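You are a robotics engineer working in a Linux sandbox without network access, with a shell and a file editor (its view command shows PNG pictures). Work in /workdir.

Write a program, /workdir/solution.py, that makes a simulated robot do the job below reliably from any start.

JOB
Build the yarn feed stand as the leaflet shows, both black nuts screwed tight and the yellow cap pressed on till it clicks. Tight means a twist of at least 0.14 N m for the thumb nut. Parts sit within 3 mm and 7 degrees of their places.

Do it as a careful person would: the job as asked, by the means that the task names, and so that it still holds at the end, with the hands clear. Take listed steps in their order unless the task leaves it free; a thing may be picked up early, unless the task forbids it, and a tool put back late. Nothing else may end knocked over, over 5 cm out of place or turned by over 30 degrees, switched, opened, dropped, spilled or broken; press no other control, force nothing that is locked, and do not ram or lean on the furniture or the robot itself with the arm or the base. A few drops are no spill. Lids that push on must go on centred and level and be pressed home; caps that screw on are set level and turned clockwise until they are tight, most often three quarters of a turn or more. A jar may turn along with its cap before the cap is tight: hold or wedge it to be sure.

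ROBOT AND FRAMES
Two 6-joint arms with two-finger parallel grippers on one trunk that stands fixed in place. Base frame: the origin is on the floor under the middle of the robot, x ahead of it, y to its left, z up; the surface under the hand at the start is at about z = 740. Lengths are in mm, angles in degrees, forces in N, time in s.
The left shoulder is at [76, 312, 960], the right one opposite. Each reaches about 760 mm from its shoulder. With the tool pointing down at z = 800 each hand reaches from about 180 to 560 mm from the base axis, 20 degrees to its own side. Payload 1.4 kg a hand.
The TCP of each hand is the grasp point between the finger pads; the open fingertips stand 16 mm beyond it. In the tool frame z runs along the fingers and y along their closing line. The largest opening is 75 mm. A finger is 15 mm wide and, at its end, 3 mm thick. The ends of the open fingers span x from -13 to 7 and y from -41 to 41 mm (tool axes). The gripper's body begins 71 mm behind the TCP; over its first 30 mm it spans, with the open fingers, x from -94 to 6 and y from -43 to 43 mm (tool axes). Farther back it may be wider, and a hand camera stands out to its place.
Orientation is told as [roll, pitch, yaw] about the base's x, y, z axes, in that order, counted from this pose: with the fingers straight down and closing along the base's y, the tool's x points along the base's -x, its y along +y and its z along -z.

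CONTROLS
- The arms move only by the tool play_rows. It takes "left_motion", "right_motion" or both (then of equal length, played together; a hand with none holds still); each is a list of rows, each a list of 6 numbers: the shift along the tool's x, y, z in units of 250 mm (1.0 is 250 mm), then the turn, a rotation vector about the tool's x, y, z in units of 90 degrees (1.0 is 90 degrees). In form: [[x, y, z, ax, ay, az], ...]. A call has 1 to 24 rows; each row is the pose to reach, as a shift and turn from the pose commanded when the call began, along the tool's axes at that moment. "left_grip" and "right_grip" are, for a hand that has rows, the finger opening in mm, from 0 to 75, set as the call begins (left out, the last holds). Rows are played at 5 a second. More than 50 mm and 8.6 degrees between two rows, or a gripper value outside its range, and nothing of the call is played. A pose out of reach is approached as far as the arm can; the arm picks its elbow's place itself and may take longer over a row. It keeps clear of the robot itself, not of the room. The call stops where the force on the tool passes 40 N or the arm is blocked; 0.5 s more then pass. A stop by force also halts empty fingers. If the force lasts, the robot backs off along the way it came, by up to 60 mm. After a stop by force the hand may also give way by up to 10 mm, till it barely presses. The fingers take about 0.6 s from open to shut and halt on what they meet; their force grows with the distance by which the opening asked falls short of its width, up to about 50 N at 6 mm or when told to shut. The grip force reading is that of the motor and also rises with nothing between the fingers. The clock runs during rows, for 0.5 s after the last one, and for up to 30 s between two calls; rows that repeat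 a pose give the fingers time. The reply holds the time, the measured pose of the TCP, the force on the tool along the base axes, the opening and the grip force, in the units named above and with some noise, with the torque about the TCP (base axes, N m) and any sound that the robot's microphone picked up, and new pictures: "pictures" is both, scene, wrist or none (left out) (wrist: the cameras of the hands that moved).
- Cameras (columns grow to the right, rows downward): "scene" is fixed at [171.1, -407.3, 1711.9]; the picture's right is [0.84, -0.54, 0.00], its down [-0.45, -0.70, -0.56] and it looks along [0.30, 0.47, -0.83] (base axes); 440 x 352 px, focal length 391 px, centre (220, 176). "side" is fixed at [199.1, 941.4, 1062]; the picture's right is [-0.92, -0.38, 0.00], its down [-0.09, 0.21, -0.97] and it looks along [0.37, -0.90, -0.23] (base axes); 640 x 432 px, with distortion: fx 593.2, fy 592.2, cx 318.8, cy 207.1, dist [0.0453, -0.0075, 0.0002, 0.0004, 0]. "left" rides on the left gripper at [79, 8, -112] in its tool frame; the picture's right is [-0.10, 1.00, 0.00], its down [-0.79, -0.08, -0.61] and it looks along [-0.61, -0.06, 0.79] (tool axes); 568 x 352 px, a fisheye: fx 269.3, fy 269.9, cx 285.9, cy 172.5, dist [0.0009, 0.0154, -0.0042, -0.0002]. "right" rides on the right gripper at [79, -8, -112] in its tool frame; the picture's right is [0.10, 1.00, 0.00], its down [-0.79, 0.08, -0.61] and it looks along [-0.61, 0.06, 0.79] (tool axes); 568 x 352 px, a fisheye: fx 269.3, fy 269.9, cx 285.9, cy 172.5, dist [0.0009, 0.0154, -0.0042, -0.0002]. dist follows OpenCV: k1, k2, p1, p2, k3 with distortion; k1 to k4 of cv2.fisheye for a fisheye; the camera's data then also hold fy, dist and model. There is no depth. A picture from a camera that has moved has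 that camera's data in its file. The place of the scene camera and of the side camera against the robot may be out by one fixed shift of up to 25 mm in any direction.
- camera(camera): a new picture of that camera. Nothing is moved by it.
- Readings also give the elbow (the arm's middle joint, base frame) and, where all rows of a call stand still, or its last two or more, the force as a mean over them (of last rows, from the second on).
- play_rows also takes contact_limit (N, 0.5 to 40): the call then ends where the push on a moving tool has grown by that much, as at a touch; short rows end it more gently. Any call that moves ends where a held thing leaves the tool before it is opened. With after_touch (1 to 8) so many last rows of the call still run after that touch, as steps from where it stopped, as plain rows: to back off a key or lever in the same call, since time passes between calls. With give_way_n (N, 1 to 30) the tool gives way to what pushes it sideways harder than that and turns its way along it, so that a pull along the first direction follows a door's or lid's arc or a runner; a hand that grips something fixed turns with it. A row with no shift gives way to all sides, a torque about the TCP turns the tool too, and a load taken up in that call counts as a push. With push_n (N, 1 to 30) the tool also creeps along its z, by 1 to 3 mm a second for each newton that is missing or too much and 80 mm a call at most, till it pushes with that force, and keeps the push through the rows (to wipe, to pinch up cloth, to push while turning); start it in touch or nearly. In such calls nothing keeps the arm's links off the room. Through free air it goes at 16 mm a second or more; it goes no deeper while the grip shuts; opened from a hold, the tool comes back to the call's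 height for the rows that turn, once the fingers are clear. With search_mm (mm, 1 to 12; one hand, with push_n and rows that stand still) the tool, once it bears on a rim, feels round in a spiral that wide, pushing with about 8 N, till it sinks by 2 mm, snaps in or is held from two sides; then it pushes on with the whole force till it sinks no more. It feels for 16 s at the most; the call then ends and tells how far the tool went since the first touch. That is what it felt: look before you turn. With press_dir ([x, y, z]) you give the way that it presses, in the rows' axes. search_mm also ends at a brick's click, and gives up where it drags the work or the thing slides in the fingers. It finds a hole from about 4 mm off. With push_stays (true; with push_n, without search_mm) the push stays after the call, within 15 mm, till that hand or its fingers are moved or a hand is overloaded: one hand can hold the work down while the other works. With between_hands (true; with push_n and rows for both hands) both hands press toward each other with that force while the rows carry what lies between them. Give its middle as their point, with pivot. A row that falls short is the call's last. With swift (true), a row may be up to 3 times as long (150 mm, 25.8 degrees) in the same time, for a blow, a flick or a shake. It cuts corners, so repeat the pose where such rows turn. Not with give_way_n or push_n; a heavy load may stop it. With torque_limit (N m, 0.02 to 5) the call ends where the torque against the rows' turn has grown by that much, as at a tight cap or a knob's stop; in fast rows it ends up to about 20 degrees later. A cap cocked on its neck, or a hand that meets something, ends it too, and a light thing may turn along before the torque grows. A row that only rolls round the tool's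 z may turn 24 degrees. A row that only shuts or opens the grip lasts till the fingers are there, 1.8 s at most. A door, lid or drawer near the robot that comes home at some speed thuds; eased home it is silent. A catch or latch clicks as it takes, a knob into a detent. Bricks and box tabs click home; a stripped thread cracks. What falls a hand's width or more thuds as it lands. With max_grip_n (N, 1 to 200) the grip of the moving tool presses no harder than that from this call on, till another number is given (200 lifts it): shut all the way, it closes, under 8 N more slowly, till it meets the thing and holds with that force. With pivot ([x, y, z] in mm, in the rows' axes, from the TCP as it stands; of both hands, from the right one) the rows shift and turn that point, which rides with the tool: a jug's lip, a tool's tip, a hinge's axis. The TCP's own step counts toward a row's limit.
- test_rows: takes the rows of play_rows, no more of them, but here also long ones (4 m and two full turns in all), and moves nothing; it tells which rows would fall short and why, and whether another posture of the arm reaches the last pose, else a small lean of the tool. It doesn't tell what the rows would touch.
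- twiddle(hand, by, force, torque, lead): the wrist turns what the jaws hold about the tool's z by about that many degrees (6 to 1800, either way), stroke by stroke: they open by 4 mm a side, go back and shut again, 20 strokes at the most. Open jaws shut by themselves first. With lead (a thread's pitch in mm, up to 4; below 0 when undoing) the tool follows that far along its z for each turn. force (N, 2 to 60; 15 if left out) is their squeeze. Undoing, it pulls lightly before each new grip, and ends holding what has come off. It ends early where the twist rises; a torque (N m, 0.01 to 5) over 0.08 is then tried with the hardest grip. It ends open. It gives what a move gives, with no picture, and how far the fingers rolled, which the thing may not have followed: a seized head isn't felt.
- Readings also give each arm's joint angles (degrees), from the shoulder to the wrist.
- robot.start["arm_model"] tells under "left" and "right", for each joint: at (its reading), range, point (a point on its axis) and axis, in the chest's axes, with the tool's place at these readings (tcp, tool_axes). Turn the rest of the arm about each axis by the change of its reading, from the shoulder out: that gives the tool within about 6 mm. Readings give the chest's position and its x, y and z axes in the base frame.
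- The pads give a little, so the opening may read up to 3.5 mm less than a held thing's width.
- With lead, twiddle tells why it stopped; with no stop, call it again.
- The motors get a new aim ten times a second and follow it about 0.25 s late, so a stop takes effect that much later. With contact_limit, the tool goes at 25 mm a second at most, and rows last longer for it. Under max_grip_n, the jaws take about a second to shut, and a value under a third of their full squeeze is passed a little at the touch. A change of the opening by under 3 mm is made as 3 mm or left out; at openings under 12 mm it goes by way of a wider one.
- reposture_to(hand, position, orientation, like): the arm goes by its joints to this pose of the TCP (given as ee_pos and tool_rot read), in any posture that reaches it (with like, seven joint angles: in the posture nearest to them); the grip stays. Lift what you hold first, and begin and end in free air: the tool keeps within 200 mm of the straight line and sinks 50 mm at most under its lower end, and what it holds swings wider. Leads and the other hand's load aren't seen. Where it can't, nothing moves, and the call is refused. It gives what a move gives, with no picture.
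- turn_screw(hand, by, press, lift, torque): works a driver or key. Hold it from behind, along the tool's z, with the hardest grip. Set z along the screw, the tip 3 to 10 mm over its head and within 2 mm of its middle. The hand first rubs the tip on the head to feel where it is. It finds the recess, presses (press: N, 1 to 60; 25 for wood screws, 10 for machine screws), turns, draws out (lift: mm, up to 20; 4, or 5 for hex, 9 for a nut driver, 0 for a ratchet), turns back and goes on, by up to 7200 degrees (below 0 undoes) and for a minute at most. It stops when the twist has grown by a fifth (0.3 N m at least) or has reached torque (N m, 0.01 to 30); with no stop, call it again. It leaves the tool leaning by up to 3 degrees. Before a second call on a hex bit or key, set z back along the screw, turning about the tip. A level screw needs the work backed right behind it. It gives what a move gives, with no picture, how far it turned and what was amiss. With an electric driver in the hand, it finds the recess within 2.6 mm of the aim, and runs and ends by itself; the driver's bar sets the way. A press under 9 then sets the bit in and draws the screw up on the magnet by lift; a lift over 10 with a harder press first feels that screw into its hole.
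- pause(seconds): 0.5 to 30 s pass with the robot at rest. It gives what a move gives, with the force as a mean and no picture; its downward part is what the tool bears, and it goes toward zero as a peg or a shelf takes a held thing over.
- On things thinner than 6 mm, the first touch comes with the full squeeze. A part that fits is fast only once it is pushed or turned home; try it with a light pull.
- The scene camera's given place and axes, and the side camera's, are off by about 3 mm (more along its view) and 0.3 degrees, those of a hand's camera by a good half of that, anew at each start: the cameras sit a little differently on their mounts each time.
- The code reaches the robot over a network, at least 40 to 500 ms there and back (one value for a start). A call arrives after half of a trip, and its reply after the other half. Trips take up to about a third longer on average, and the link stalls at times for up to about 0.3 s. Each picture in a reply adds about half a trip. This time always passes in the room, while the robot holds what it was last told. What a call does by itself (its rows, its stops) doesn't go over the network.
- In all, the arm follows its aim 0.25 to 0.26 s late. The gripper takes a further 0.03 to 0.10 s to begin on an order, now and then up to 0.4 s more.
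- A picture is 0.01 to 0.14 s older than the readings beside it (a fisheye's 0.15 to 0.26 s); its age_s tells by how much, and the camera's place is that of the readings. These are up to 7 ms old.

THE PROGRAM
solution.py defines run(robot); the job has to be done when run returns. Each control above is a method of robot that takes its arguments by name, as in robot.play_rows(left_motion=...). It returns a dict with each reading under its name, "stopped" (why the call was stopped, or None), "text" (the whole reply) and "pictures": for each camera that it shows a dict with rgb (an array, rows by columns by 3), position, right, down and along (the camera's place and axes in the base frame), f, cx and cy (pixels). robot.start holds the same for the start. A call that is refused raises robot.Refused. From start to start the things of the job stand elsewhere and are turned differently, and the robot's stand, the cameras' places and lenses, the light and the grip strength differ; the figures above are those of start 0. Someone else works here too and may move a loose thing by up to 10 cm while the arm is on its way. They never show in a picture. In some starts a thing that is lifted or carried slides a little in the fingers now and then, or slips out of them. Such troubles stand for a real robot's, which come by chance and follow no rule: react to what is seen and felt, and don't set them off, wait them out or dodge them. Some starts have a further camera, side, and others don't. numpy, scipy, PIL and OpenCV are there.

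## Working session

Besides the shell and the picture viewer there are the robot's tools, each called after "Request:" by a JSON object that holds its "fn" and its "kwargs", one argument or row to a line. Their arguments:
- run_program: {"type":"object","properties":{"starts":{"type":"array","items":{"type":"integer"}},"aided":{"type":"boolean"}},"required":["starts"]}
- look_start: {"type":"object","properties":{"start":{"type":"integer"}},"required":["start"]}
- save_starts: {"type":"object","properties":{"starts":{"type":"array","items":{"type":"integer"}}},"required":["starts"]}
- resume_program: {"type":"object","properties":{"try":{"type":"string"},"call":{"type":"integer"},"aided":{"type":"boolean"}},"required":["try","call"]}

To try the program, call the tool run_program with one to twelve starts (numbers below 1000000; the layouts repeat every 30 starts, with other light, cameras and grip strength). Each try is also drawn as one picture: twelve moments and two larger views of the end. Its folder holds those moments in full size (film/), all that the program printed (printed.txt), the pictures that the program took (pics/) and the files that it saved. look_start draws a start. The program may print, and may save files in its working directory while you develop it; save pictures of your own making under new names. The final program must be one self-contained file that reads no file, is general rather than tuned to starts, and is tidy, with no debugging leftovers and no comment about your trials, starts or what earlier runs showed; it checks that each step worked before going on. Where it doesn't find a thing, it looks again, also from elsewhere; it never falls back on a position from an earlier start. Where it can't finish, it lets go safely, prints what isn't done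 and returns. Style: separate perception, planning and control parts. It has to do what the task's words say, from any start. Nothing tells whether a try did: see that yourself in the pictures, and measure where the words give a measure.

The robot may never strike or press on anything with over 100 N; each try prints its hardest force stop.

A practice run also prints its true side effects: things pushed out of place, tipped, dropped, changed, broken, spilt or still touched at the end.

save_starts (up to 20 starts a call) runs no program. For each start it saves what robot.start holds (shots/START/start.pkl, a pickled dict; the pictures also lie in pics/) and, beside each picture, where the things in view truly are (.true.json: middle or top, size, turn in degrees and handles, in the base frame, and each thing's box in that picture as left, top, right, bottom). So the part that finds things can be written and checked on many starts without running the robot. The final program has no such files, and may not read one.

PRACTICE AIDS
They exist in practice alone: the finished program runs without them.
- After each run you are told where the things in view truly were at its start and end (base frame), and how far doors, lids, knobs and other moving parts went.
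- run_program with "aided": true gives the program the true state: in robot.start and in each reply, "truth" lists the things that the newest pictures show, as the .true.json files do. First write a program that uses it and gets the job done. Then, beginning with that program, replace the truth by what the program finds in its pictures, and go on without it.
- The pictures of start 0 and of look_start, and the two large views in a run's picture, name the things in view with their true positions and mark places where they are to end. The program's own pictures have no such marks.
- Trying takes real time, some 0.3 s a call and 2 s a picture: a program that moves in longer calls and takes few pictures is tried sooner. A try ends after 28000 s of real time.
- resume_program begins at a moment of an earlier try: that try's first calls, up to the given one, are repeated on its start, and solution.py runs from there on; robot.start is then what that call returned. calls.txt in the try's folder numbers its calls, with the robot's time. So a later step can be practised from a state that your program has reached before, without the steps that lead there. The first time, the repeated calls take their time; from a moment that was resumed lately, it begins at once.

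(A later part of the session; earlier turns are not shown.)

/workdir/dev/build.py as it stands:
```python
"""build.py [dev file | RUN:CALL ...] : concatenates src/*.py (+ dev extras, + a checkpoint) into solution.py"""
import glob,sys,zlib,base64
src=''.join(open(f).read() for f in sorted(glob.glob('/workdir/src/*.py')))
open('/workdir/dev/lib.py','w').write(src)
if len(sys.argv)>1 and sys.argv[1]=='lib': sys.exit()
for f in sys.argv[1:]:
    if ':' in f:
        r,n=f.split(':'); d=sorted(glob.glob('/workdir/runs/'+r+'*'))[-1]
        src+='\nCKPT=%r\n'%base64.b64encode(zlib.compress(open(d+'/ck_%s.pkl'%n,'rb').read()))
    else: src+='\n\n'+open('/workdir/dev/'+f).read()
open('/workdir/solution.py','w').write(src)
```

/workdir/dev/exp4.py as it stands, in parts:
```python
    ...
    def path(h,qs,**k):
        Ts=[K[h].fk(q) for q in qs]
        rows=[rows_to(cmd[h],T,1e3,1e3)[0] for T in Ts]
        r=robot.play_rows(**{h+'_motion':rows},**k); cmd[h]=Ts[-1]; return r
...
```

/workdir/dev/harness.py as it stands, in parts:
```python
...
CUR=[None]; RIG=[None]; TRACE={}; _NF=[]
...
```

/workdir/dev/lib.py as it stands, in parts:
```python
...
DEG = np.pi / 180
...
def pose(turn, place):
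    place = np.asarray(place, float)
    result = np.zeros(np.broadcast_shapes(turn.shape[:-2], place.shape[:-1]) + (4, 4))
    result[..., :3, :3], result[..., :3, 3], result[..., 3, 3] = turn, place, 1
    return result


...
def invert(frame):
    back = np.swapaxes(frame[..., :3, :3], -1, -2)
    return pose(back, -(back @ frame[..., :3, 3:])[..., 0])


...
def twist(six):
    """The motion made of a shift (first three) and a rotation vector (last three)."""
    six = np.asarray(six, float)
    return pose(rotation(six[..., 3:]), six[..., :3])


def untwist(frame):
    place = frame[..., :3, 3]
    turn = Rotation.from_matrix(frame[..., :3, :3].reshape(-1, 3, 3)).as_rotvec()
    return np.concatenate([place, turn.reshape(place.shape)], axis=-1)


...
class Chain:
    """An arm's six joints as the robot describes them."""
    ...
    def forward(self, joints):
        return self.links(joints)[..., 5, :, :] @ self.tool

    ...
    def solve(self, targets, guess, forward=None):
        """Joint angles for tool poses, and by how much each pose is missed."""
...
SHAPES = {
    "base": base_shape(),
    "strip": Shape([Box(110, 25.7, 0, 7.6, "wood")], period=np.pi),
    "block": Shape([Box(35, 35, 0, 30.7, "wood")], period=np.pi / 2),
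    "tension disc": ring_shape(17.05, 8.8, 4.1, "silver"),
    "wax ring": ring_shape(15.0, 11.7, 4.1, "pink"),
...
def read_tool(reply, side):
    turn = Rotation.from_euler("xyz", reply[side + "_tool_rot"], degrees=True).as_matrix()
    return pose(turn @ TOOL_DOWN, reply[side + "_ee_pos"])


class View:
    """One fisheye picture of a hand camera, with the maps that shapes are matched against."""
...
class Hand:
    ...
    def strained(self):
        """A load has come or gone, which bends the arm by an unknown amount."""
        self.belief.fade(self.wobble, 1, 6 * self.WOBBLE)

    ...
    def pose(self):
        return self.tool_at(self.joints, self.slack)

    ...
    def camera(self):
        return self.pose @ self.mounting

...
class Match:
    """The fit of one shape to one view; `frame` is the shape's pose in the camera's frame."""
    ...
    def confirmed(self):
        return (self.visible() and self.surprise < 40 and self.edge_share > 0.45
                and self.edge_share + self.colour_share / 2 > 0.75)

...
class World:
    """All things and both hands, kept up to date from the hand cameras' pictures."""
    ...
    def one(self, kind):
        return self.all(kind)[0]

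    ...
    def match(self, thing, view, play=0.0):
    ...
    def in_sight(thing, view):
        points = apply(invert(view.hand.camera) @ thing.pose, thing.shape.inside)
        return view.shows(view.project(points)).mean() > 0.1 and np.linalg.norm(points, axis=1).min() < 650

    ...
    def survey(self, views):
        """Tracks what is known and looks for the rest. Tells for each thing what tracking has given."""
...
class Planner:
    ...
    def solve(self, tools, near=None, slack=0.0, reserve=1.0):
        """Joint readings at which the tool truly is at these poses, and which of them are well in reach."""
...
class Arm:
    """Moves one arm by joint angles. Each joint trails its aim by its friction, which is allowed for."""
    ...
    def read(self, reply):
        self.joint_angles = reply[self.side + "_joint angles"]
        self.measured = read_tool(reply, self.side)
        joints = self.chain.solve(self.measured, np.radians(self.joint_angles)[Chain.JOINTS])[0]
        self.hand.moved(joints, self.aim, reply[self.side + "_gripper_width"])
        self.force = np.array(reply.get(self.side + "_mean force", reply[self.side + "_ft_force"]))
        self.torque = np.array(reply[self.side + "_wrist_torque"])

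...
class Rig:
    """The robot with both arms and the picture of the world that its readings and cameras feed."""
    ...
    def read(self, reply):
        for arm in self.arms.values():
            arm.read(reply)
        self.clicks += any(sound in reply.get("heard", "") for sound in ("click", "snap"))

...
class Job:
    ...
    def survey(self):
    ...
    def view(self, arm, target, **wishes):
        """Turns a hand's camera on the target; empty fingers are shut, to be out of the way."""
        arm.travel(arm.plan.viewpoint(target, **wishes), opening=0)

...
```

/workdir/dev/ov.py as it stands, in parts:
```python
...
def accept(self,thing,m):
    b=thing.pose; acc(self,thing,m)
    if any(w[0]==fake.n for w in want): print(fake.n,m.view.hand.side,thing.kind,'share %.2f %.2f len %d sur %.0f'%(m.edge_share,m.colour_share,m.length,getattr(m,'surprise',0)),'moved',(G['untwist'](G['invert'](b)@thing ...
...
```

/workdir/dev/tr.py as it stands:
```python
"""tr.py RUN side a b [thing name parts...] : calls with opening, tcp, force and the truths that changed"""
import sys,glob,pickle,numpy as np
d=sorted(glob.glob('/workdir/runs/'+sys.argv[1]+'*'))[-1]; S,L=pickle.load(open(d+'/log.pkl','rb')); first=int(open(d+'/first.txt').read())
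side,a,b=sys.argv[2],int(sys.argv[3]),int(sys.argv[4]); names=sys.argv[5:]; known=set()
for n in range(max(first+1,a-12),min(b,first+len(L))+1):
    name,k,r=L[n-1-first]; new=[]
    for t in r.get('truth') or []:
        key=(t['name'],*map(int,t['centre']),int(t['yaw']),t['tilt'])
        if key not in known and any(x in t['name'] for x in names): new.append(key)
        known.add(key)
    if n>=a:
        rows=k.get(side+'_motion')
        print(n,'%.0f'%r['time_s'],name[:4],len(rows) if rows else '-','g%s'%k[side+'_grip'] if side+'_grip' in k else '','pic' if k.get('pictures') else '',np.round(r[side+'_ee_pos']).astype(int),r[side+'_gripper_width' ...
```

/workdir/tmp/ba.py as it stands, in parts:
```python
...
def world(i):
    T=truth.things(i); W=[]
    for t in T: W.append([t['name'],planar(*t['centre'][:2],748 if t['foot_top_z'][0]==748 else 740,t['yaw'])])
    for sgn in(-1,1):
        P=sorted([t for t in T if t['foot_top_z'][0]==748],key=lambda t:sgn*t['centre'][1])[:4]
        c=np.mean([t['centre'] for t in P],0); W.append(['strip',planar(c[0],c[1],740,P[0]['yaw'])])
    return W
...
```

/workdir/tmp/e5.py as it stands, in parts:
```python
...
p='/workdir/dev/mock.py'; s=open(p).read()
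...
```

View /workdir/tmp/m1.png

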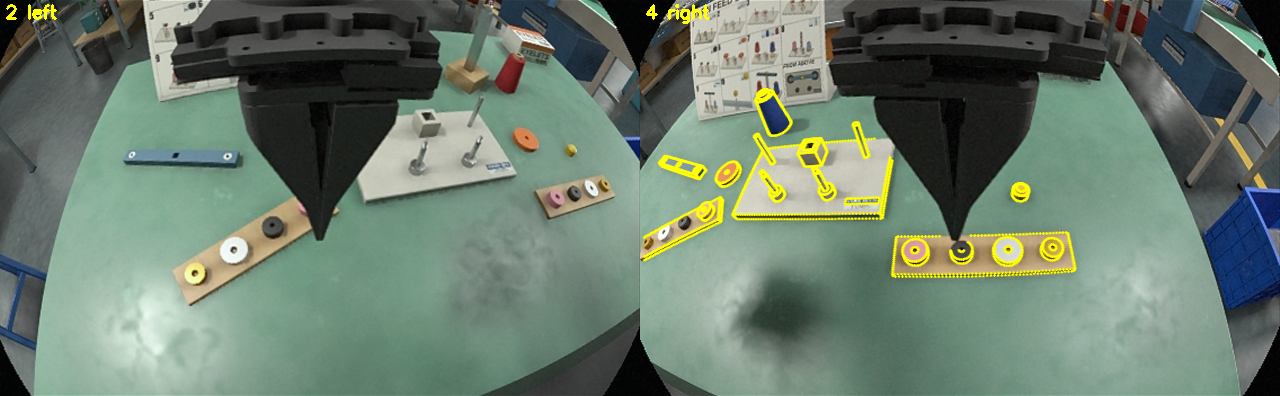

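View /workdir/tmp/m.png

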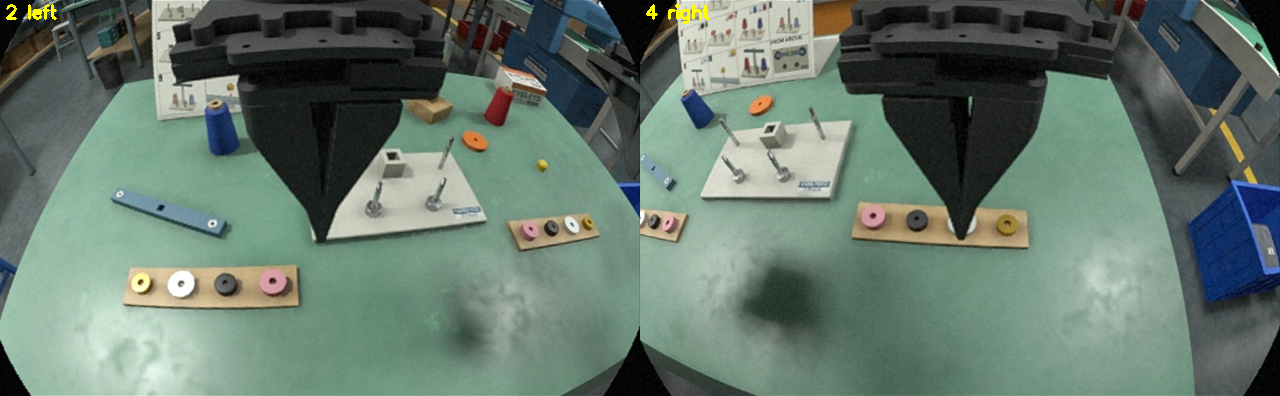

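```bash
cd /workdir && cat > dev/sv.py <<'E'
"""sv.py [-v] RUNGLOB... : replays the four survey views of logged runs with dev/lib.py and compares with the truth"""
import os,sys,glob,pickle,time
os.environ['OMP_NUM_THREADS']=os.environ['OPENBLAS_NUM_THREADS']='1'
sys.path.insert(0,'/workdir/dev')
import lib,cv2
from lib import *
cv2.setNumThreads(1)
np.set_printoptions(precision=2,suppress=True,linewidth=200)
V='-v' in sys.argv
NAME={'feed stand base':'base','square mast':'mast','mast cap':'cap'}
def load(d):
    c='/workdir/tmp/sv_%s.pkl'%os.path.basename(d)
    if not os.path.exists(c):
        S,L=pickle.load(open(d+'/log.pkl','rb')); pics=[i for i,l in enumerate(L) if l[1].get('pictures')]
        pickle.dump((S,L[:pics[3]+1]),open(c,'wb'))
    return pickle.load(open(c,'rb'))
class R: pass
def feed(S,L,each=None):
    r=R(); r.start=S; rig=Rig(r)
    for name,k,rep in L:
        for s,a in rig.arms.items():
            if s+'_motion' in k:
                a.command=a.command@twist(np.array(k[s+'_motion'][-1])*Arm.ROW_UNITS); a.aim=a.chain.solve(a.command,np.radians(rep[s+'_joint angles'])[Chain.JOINTS])[0]
        rig.read(rep)
        if k.get('pictures'):
            rig.world.survey([View(rep['pictures'][s],a.hand) for s,a in rig.arms.items() if s+'_motion' in k])
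            if each: each(rig.world)
    return rig.world
def truth(S,L):
    T={}
    for rep in [S]+[l[2] for l in L]:
        for t in rep.get('truth') or []:
            k=NAME.get(t['name'],t['name'])
            if k=='yarn cone': k='red cone' if t['centre'][1]<0 else 'blue cone'
            T[(k,*(np.array(t['centre'][:2])//1))]=np.array(t['centre'])
    return T
if V:
    _c=Match.convincing
    def c(s):
        r=_c(s); kind=[k for k,v in SHAPES.items() if v is s.shape][0]
        if kind in os.environ.get('K','base'): print('   ',kind,(s.view.hand.camera@s.frame)[:3,3].round(),'len %d exp %.2f edge %.2f col %.2f contr %.2f sur %.0f'%(s.length,s.exposure,s.edge_share,s.colour_share,s.contrast,s.surprise),r)
        return r
    Match.convincing=c
if __name__=='__main__':
  for d in sorted(x for g in sys.argv[1:] if g!='-v' for x in glob.glob('/workdir/runs/'+g+'*')):
    S,L=load(d); t0=time.time(); n=[]
    def each(w):
        n.append(sum(t.known for t in w.things))
        if V: print('view',len(n),[t.kind for t in w.things if not t.known])
    w=feed(S,L,each); T=truth(S,L); bad=[]
    b=[c for k,c in T.items() if k[0]=='base']; off=(w.one('base').pose[:2,3]-b[0][:2]) if b and w.one('base').known else 0
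    for t in w.things:
        if not t.known: bad.append('no '+t.kind); continue
        kinds=('tension disc','thumb nut') if t.kind=='strip' else ('mast',) if t.kind=='block' else (t.kind,)
        c=[c[:2] for k,c in T.items() if k[0] in kinds]
        if t.kind=='strip': c=[np.mean([p for p in c if p[1]*s>50],0) for s in(-1,1) if any(p[1]*s>50 for p in c)]
        if c and (e:=np.linalg.norm(np.array(c)-t.pose[:2,3]+off,axis=1).min())>25: bad.append('%s off %.0f at %s'%(t.kind,e,t.pose[:2,3].round()))
    print(os.path.basename(d),n,'%.0fs'%(time.time()-t0),bad if len(bad)<8 else 'MANY',flush=True)
E
python3 dev/build.py lib; K="base" python3 dev/sv.py -v 023_start69 | cut -c1-200; K="thumb nut" python3 dev/sv.py -v 023_start94 | cut -c1-200
```

```text
    base [516.  74. 776.] len 749 exp 0.62 edge 0.46 col 0.78 contr 0.49 sur 11 False
    base [479.  95. 736.] len 813 exp 0.73 edge 0.47 col 0.96 contr 0.90 sur 7 False
    base [481. 135. 732.] len 831 exp 0.66 edge 0.45 col 0.86 contr 0.73 sur 25 False
    base [855. 474. 740.] len 16 exp 0.00 edge 0.00 col 0.00 contr 0.00 sur 0 False
    base [482.  89. 733.] len 805 exp 0.74 edge 0.45 col 0.97 contr 0.96 sur 9 False
    base [483.  89. 733.] len 936 exp 0.65 edge 0.85 col 0.94 contr 0.94 sur 28 True
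view 1 ['block', 'cone seat', 'brass weight', 'mast']
view 2 ['block', 'brass weight', 'mast']
view 3 ['block', 'brass weight', 'mast']
view 4 ['block', 'mast']
023_start69 [15, 16, 16, 17] 5s MANY
    thumb nut [383. 269. 748.] len 103 exp 1.00 edge 0.95 col 0.98 contr 0.95 sur 0 True
    thumb nut [ 379. -222.  748.] len 49 exp 1.00 edge 0.99 col 0.75 contr 0.74 sur 3 False
    thumb nut [379. 212. 740.] len 0 exp 0.00 edge 0.00 col 0.00 contr 0.00 sur 0 False
    thumb nut [507. 325. 740.] len 41 exp 0.45 edge 0.67 col 0.91 contr 0.73 sur 3 False
    thumb nut [524.  19. 753.] len 14 exp 0.23 edge 0.00 col 0.00 contr 0.00 sur 0 False
    thumb nut [388. 209. 748.] len 0 exp 0.00 edge 0.00 col 0.00 contr 0.00 sur 0 False
    thumb nut [383. 268. 748.] len 105 exp 0.48 edge 0.94 col 0.98 contr 0.95 sur 1 False
    thumb nut [380. 214. 740.] len 0 exp 0.00 edge 0.00 col 0.00 contr 0.00 sur 0 False
    thumb nut [507. 324. 740.] len 43 exp 0.57 edge 0.60 col 0.86 contr 0.71 sur 4 False
    thumb nut [ 379. -222.  748.] len 65 exp 1.00 edge 0.99 col 0.75 contr 0.74 sur 1 True
    thumb nut [ 359. -139.  740.] len 74 exp 1.00 edge 0.77 col 0.39 contr 0.24 sur 6 False
    thumb nut [383. 268. 747.] len 93 exp 0.97 edge 0.97 col 0.99 contr 0.96 sur 8 True
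view 1 ['block', 'blue cone', 'cone seat', 'wax ring', 'brass weight', 'mast']
view 2 ['block', 'brass weight', 'mast']
view 3 ['block', 'brass weight', 'mast']
view 4 []
023_start94 [13, 16, 16, 19] 5s []
```

```bash
cd /workdir && (python3 dev/sv.py 021 023 > tmp/a.txt & python3 dev/sv.py 022 018 > tmp/b.txt; wait); cat tmp/a.txt tmp/b.txt | cut -c1-200
```

```text
021_start42 [14, 17, 17, 19] 5s []
021_start43 [18, 19, 19, 19] 4s []
021_start44 [16, 19, 19, 19] 4s []
021_start45 [14, 17, 17, 19] 5s []
021_start46 [16, 19, 19, 19] 4s []
021_start48 [11, 13, 17, 17] 6s ['no block', 'no mast']
021_start49 [15, 17, 17, 19] 5s []
021_start50 [14, 17, 17, 19] 4s []
021_start51 [14, 15, 16, 17] 5s ['no block', 'no mast']
021_start52 [14, 19, 19, 19] 4s []
021_start53 [16, 17, 17, 19] 5s []
021_start54 [13, 17, 17, 19] 5s []
023_start66 [0, 14, 15, 19] 5s []
023_start67 [13, 18, 18, 19] 5s []
023_start68 [15, 17, 17, 19] 5s []
023_start69 [15, 16, 16, 17] 5s ['no block', 'no mast']
023_start70 [13, 17, 17, 19] 5s []
023_start71 [12, 17, 17, 17] 5s ['no block', 'no mast']
023_start75 [16, 19, 19, 19] 4s []
023_start77 [14, 18, 18, 19] 5s ['red cone off 26 at [ 746. -196.]', 'guide bar off 30 at [641. 356.]', 'brass weight off 28 at [354. 317.]']
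023_start83 [16, 17, 17, 19] 5s []
023_start85 [0, 0, 2, 18] 4s MANY
023_start93 [18, 19, 19, 19] 4s []
023_start94 [2, 12, 13, 16] 5s ['no block', 'no thumb nut', 'no mast']
018_start30 [12, 15, 17, 19] 5s []
018_start31 [17, 19, 19, 19] 4s []
018_start32 [15, 18, 18, 18] 4s ['no red cone']
018_start33 [18, 19, 19, 19] 4s []
018_start34 [13, 16, 16, 19] 5s []
018_start35 [2, 10, 17, 18] 5s ['no thumb nut']
018_start36 [0, 15, 16, 19] 5s []
018_start37 [12, 18, 18, 18] 5s ['no brass weight']
018_start38 [15, 17, 17, 19] 5s []
018_start39 [15, 16, 16, 19] 5s MANY
018_start40 [11, 17, 17, 19] 5s []
018_start41 [12, 17, 17, 17] 5s ['no block', 'no mast']
022_start47 [15, 18, 18, 19] 5s []
022_start55 [15, 17, 17, 17] 5s ['no block', 'no mast']
022_start56 [17, 19, 19, 19] 4s []
022_start57 [16, 19, 19, 19] 4s []
022_start58 [15, 19, 19, 19] 5s []
022_start59 [2, 11, 17, 19] 5s []
022_start60 [12, 15, 15, 18] 5s ['no brass weight']
022_start61 [0, 12, 15, 18] 5s ['no thumb nut']
022_start62 [15, 18, 18, 18] 4s ['no red cone']
022_start63 [16, 19, 19, 19] 4s []
022_start64 [11, 16, 16, 18] 5s ['no brass weight']
022_start65 [15, 18, 18, 18] 5s ['no thumb nut']
```

```bash
cd /workdir && python3 dev/ov.py 023_start66 460 466 470 474 482 484 493 | cut -c1-150; python3 dev/tr.py 023_start66 right 461 497 cone block mast | grep -v seat | cut -c1-200
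```

```text
466 right block share 0.93 0.82 len 415 sur 4 moved [ 8.  -0.9 -0.1  0.   0.   0.7]
466 right mast share 0.94 0.50 len 527 sur 11 moved [ 1.2  0.9 -0.  -0.  -0.   0.1]
red cone: the red cone is not where it was
470 right base share 0.81 0.83 len 1022 sur 3 moved [-0. -0. -0.  0.  0. -0.]
470 right block share 0.96 0.86 len 315 sur 2 moved [-8.5  0.5 -0.   0.   0.  -1.4]
470 right cone seat share 0.97 0.81 len 239 sur 3 moved [ 0.1  0.1 -0.1 -0.2  0.   0. ]
470 right cone seat share 0.96 0.57 len 162 sur 1 moved [-0. -0.  0. -0. -0.  0.]
470 right wax ring share 0.85 0.76 len 77 sur 1 moved [-0. -0.  0. -0.  0. -0.]
470 right wax ring share 0.89 0.66 len 39 sur 1 moved [-0. -0. -0. -0.  0.  0.]
470 right tension disc share 0.91 0.79 len 48 sur 1 moved [ 0.  0. -0.  0. -0.  0.]
470 right tension disc share 0.92 0.60 len 76 sur 0 moved [ 0.  0. -0. -0.  0.  0.]
470 right thumb nut share 0.75 0.39 len 109 sur 4 moved [ 0.  0. -0. -0. -0. -0.]
470 right brass weight share 0.48 0.59 len 65 sur 5 moved [ 0. -0.  0.  0. -0. -0.]
470 right mast share 0.78 0.50 len 111 sur 3 moved [-0.1  0.1  0.   0.   0.   0.2]
470 right red cone share 0.77 0.99 len 314 sur 35 moved [ 34.8 -11.8  -0.    0.    0.    0. ]
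474 right block share 0.89 0.91 len 372 sur 1 moved [ 5.3 -1.9 -0.   0.   0.   0.5]
474 right mast share 0.90 0.50 len 584 sur 10 moved [ 1.2  1.2 -0.  -0.   0.   0. ]
red cone: the red cone is not where it was
482 right block share 0.88 0.89 len 397 sur 11 moved [ 0.2 -0.3 -0.   0.   0.   0. ]
482 right red cone share 0.67 1.00 len 461 sur 19 moved [ 1.1  0.5 -0.3  0.   0.   0. ]
482 right mast share 0.92 0.50 len 579 sur 7 moved [ 0.1 -0.  -0.   0.  -0.   0. ]
484 right block share 0.90 0.86 len 420 sur 2 moved [ 6.5 -1.4 -0.1  0.   0.   0.1]
484 right mast share 0.92 0.50 len 537 sur 7 moved [ 1.1  0.9 -0.  -0.   0.  -0.2]
red cone: the red cone is not where it was
red cone: the right arm did not finish a move: stopped in row 10 (right hand): the arm was blocked; the commanded pose is now the measured one
493 right block share 0.97 0.76 len 335 sur 4 moved [-13.8  -0.6  -0.    0.    0.   -1.1]
493 right mast share 0.90 0.50 len 520 sur 8 moved [-0.5  0.1  0.  -0.  -0.   0.6]
493 right red cone share 0.75 1.00 len 337 sur 6 moved [-2.2 -2.  -0.2  0.   0.   0. ]
461 1112 play -   [548 -65 787] 74.7 [ 4  2 -2]  
462 1117 play 24 g72.0  [ 766 -218  828] 71.6 [0 0 2]  
463 1118 play 1 g72.0  [ 766 -218  828] 71.6 [-1  0  1]  
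464 1119 play 2  pic [ 766 -218  828] 71.6 [1 0 2]  
465 1123 play 13   [ 773 -214  791] 71.6 [-1  0  1]  
466 1124 play 2  pic [ 773 -214  791] 71.6 [-1  0  0]  
467 1125 play -   [ 773 -214  791] 71.6 [-2  1  1]  
468 1126 play 3   [ 773 -214  791] 71.6 [1 0 1]  
469 1131 play 20 g0.0  [ 600 -177  919] 0.0 [2 2 0]  
470 1132 play 2  pic [ 600 -177  919] 0.0 [1 0 2]  
471 1137 play 16 g72.0  [ 766 -218  828] 72.2 [0 2 1]  
472 1138 play 2  pic [ 766 -218  828] 72.2 [1 0 1]  
473 1141 play 13   [ 775 -216  797] 72.2 [2 1 0]  
474 1142 play 2  pic [ 775 -216  797] 72.2 [1 1 2]  
475 1144 play -   [ 775 -216  797] 72.2 [1 1 0]  
476 1145 play 3   [ 771 -216  792] 72.2 [-2 -1  0]  
477 1149 play 10 g0.0  [ 646 -314  908] 0.0 [3 0 0]   ('yarn cone', 753, -220, 785, -93, 0)
478 1150 play 2  pic [ 646 -314  909] 0.0 [ 2  1 -1]  
479 1153 play 9 g72.0  [ 771 -220  836] 71.8 [1 0 1]  
480 1154 play 2  pic [ 771 -220  836] 71.8 [1 0 1]  
481 1158 play 13   [ 770 -219  790] 71.8 [-2 -1  1]  
482 1158 play 2  pic [ 770 -220  790] 71.8 [-3  0  0]  
483 1162 play 14   [ 772 -221  780] 71.8 [ 3  0 -1]  
484 1163 play 2  pic [ 773 -221  785] 71.8 [-5  0  0]  
485 1165 play -   [ 774 -221  785] 71.8 [-4  0  2]  
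486 1166 play 3   [ 774 -220  789] 71.8 [-5  0  0]  
487 1169 play 10 g0.0  [ 632 -319  890] 12.6 [-4 -1 -2] 10 (right hand): the arm was blocked; the com  ('yarn cone', 751, -226, 785, -78, 0)
488 1170 repo -   [ 634 -320  892] 0.0 [-3 -1 -1]  
489 1171 repo -   [ 634 -320  893] 0.0 [2 1 1]  
490 1172 play -   [ 634 -320  893] 0.0 [2 2 1]  
491 1174 play 3   [ 634 -320  893] 0.0 [0 0 1]  
492 1176 play 7 g0.0  [ 606 -265  897] 0.0 [5 1 0]  
493 1177 play 2  pic [ 606 -264  897] 0.0 [5 0 0]  
494 1180 play 9 g72.0  [ 760 -227  830] 72.0 [-4 -1  1]  
495 1181 play 2  pic [ 760 -227  830] 72.0 [-4 -1  1]  
496 1184 play 13   [ 759 -228  780] 72.0 [-5  0  1]  
497 1185 play 2  pic [ 759 -228  780] 72.0 [-4  0  1]  
```

View /workdir/tmp/m.png

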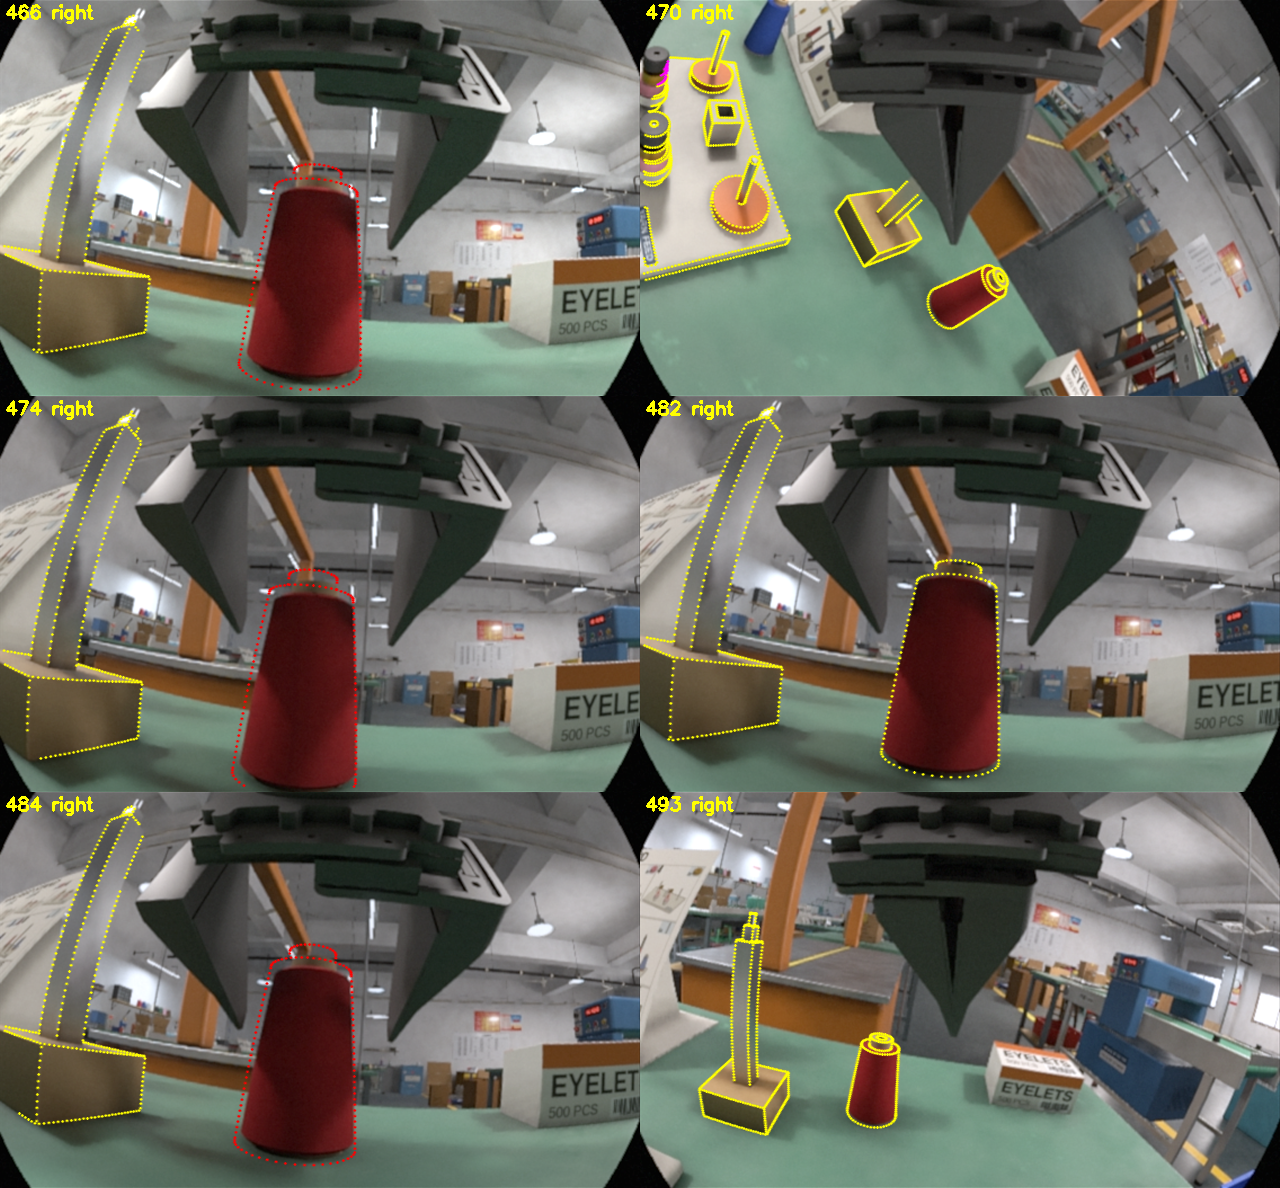

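```bash
cd /workdir && cat > tmp/pre1.py <<'E'
import copy
_sv=World.survey
def _s(self,views):
    n=CUR[0].r.n
    for v in views:
        h=v.hand; st=(self.belief.mean.copy(),self.belief.cov.copy()); p0=h.pose
        for _ in range(6): h.strained()
        r=[]
        for k in('block','mast','red cone','base'):
            t=self.one(k)
            if t.known and self.in_sight(t,v):
                m=self.match(t,v)
                if m.confirmed(): self.accept(t,m); r.append('%s %.2f'%(k,m.edge_share))
        d=h.pose@invert(p0)
        print(n,'q',(h.joints/DEG).round(),'slack',(h.slack/DEG).round(1),'tcp corr',(h.pose-p0)[:3,3].round(1),'rot',(untwist(d)[3:]/DEG).round(1),'z',h.camera[2,3].round(),r)
        self.belief.mean,self.belief.cov=st
    return _sv(self,views)
World.survey=_s
E
PRE="$(cat tmp/pre1.py)" python3 dev/ov.py 023_start66 460 482@284,300,140 493@210,240,140 503 | grep -v share | cut -c1-220
```

```text
464 q [ 8. 76. 37.  7. 96.  1.] slack [ 0.1 -0.4 -0.4  0.4  0.3  0. ] tcp corr [-5.1 -3.1  0.4] rot [ 0.5 -0.6 -0.7] z 820.0 ['block 0.91', 'mast 0.89', 'red cone 0.86']
466 q [ 7. 83. 30.  7. 92.  3.] slack [ 0.2 -0.4  0.3  0.2  0.2 -0.1] tcp corr [-10.5  -0.5   1.7] rot [-0.1 -0.2 -0.7] z 785.0 ['block 0.92', 'mast 0.92', 'red cone 0.59']
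red cone: the red cone is not where it was
470 q [ 24.  58.  42.  56. 125. -27.] slack [ 0.1 -0.4  0.4 -0.4 -0.4  0.4] tcp corr [10.6 -1.2  1.2] rot [0.  0.3 0.4] z 997.0 ['block 0.95', 'mast 0.80', 'base 0.48']
472 q [ 8. 76. 37.  7. 96.  0.] slack [-0.  -0.4  0.4 -0.1  0.2 -0.4] tcp corr [-3.1  0.4 -0.3] rot [ 0.4 -0.3 -0.8] z 820.0 ['block 0.93', 'mast 0.90', 'red cone 0.84']
474 q [ 7. 83. 29.  6. 92.  3.] slack [ 0.1 -0.4 -0.4  0.4  0.2 -0.2] tcp corr [-7.8  0.3  1. ] rot [ 0.  -0.2 -0.5] z 788.0 ['block 0.89', 'mast 0.91', 'red cone 0.64']
red cone: the red cone is not where it was
478 q [  7.  60.  39.  49. 119.  -5.] slack [ 0.4  0.4 -0.4  0.4 -0.4  0.4] tcp corr [ 6.6 -1.4 -0.9] rot [ 0. -0.  0.] z 954.0 ['block 0.97', 'mast 0.84']
480 q [ 8. 76. 35.  7. 96.  1.] slack [-0.3 -0.4 -0.4  0.4  0.4 -0.4] tcp corr [ 0.8 -1.8 -0.5] rot [ 0.4 -0.2 -0.4] z 826.0 ['block 0.89', 'mast 0.91', 'red cone 0.69']
482 q [ 7. 82. 33.  5. 92.  3.] slack [ 0.2 -0.4  0.2  0.4  0.3 -0.1] tcp corr [-2.8  0.3  1.2] rot [-0.1 -0.1 -0.2] z 783.0 ['block 0.87', 'mast 0.93', 'red cone 0.71']
484 q [ 7. 84. 29.  6. 92.  3.] slack [ 0.1 -0.4  0.4 -0.4  0.1 -0.1] tcp corr [-8.1 -0.3  0.9] rot [-0.1 -0.   0. ] z 779.0 ['block 0.87', 'mast 0.92', 'red cone 0.69']
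red cone: the red cone is not where it was
red cone: the right arm did not finish a move: stopped in row 10 (right hand): the arm was blocked; the commanded pose is now the measured one
493 q [  9.  43.  69.  34. 111.  13.] slack [-0.3  0.4 -0.4 -0.4  0.4 -0.4] tcp corr [14.2  0.5 -0.3] rot [0.1 0.  0.2] z 938.0 ['block 0.97', 'mast 0.89']
495 q [ 7. 72. 46.  2. 96.  1.] slack [ 0.4 -0.4  0.4  0.4  0.4  0.4] tcp corr [-2.3 -1.9 -0.4] rot [ 0.2 -0.2 -0.7] z 820.0 ['block 0.90', 'mast 0.91', 'red cone 0.81']
497 q [ 6. 78. 42.  1. 92.  3.] slack [ 0.1 -0.4  0.4  0.4  0.2 -0.4] tcp corr [-3.2  1.2  1. ] rot [-0.3  0.1 -0.4] z 778.0 ['block 0.92', 'mast 0.95', 'red cone 0.74']
499 q [ 6. 80. 39.  2. 92.  3.] slack [ 0.2 -0.4  0.3  0.4  0.2 -0.1] tcp corr [-2.5 -0.6  0.8] rot [-0.1  0.1 -0.3] z 779.0 ['block 0.92', 'mast 0.92', 'red cone 0.58']
501 q [ 6. 80. 39.  2. 92.  3.] slack [ 0.2 -0.4  0.3  0.4  0.2 -0.3] tcp corr [-1.4 -0.8  0.6] rot [-0.2 -0.1 -0.4] z 780.0 ['block 0.91', 'mast 0.93', 'red cone 0.65']
503 q [ 6. 80. 38.  2. 92.  3.] slack [ 0.  -0.1 -0.3  0.4 -0.  -0.2] tcp corr [-2.1  0.3  1. ] rot [-0.2 -0.1 -0.4] z 780.0 ['block 0.89', 'mast 0.89', 'red cone 0.61']
```

View /workdir/tmp/m.png

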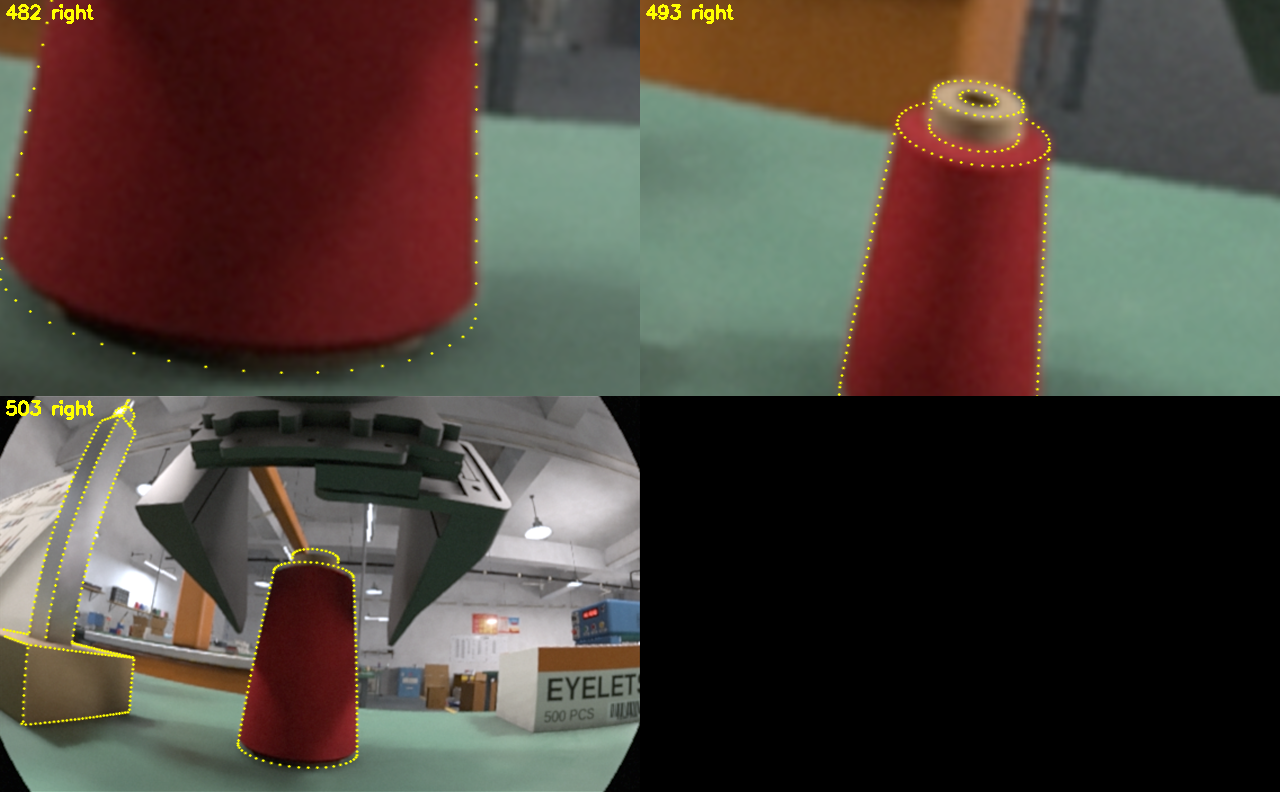

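```bash
cd /workdir && cat > tmp/t_j.py <<'E'
import sys,pickle; sys.path.insert(0,'dev')
from lib import *
np.set_printoptions(precision=1,suppress=True,linewidth=200)
S,L=pickle.load(open('runs/023_start66/log.pkl','rb')); c=Chain(S,'right')
print(S['arm_model']['right'])
for n in (460,464,466,470,472,474,478,480,482,484,493,495,497,499):
    r=L[n-1][2]; q=np.radians(r['right_joint angles'])[Chain.JOINTS]; m=read_tool(r,'right')
    print(n,q/DEG,'ik-read',(c.solve(m,q)[0]-q)/DEG,'fk-meas',(c.forward(q)-m)[:3,3],r['right_elbow'])
E
python3 tmp/t_j.py
```

```text
{'at': [29.06, 12.2, 0.0, 91.42, 75.78, 90.53, 28.8], 'range': [[-148.0, 173.0], [-88.0, 118.0], [0.0, 0.0], [2.0, 175.0], [-88.0, 88.0], [2.0, 178.0], [-118.0, 118.0]], 'point': [[60.0, -300.0, -40.9], [77.5, -290.3, 0.0], [77.5, -290.3, 0.0], [126.2, -263.2, 258.0], [346.7, -140.6, 258.7], [381.9, -121.1, 185.1], [347.9, -140.4, 149.4]], 'axis': [[0.0, 0.0, 1.0], [-0.4858, 0.8741, 0.0], [0.0, 0.0, 0.0], [-0.4858, 0.8741, 0.0], [-0.4858, 0.8741, 0.0], [-0.874, -0.4857, -0.0105], [0.0137, -0.0029, -0.9999]], 'slides': [False, False, False, False, False, False, False], 'tcp': [305.7, -141.0, 17.8], 'tool_axes': [[-0.9999, -0.0045, -0.0137], [-0.0044, 1.0, -0.003], [0.0137, -0.0029, -0.9999]]}
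460 [26.6 57.2 65.1 33.1 96.3 12.7] ik-read [ 0.1 -0.1  0.1 -0.1  0.  -0. ] fk-meas [ 0.3 -0.6 -0.1] [275.9, -192.0, 1103.0]
464 [ 8.  75.6 37.3  7.1 96.   0.6] ik-read [ 0.   0.1 -0.1  0.1  0.   0. ] fk-meas [ 0.1 -0.1  0.5] [333.0, -262.0, 1024.9]
466 [ 7.1 83.4 29.8  6.5 92.   3.4] ik-read [ 0.   0.1 -0.   0.   0.  -0. ] fk-meas [ 0.2 -0.4  0.6] [340.0, -265.1, 990.1]
470 [ 24.3  58.2  41.5  55.8 124.5 -26.5] ik-read [ 0.  -0.   0.1 -0.1  0.  -0. ] fk-meas [ 0.  -0.   0.1] [283.1, -199.9, 1099.0]
472 [ 8.1 75.9 36.8  7.2 96.   0.1] ik-read [-0.  -0.2  0.3 -0.3 -0.  -0.1] fk-meas [ 0.   0.1 -0.3] [333.1, -261.1, 1024.0]
474 [ 6.9 83.2 29.6  6.3 91.8  3.1] ik-read [ 0.   0.  -0.1  0.   0.  -0. ] fk-meas [-0.2 -0.3 -0.3] [340.0, -266.0, 990.9]
478 [  6.7  59.7  38.8  48.7 118.6  -4.8] ik-read [ 0.1 -0.2  0.4 -0.2 -0.   0. ] fk-meas [ 0.4 -0.7  0.4] [306.1, -270.9, 1093.0]
480 [ 7.7 76.1 35.3  7.1 95.8  0.5] ik-read [ 0.1  0.1  0.  -0.   0.   0. ] fk-meas [ 0.2 -0.9  0.9] [334.1, -262.9, 1022.9]
482 [ 6.8 81.9 33.2  4.9 92.2  3.1] ik-read [ 0.  -0.   0.1 -0.1 -0.1  0. ] fk-meas [-0.  -0.2  0.1] [339.1, -267.0, 997.0]
484 [ 6.5 84.4 29.2  6.3 91.8  3.3] ik-read [ 0.1  0.  -0.1  0.1  0.1 -0. ] fk-meas [ 0.1 -0.7  0. ] [341.2, -267.9, 986.0]
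493 [  9.   43.4  68.9  33.9 111.2  13.2] ik-read [ 0.1 -0.   0.1 -0.1  0.  -0. ] fk-meas [ 0.3 -0.8  0.3] [258.8, -267.8, 1152.0]
495 [ 7.3 71.6 45.6  1.9 95.6  0.6] ik-read [-0.  -0.1  0.3 -0.2  0.   0. ] fk-meas [0.2 0.3 0.4] [327.8, -266.0, 1042.9]
497 [ 6.2 78.2 41.9  1.4 92.   2.8] ik-read [ 0.  -0.   0.1 -0.1  0.  -0. ] fk-meas [ 0.1 -0.3  0.1] [337.0, -269.9, 1014.0]
499 [ 6.1 79.5 38.9  2.4 91.8  3.3] ik-read [ 0.1  0.   0.1 -0.2  0.1  0. ] fk-meas [ 0.1 -0.9  0.5] [338.0, -269.8, 1008.1]
```

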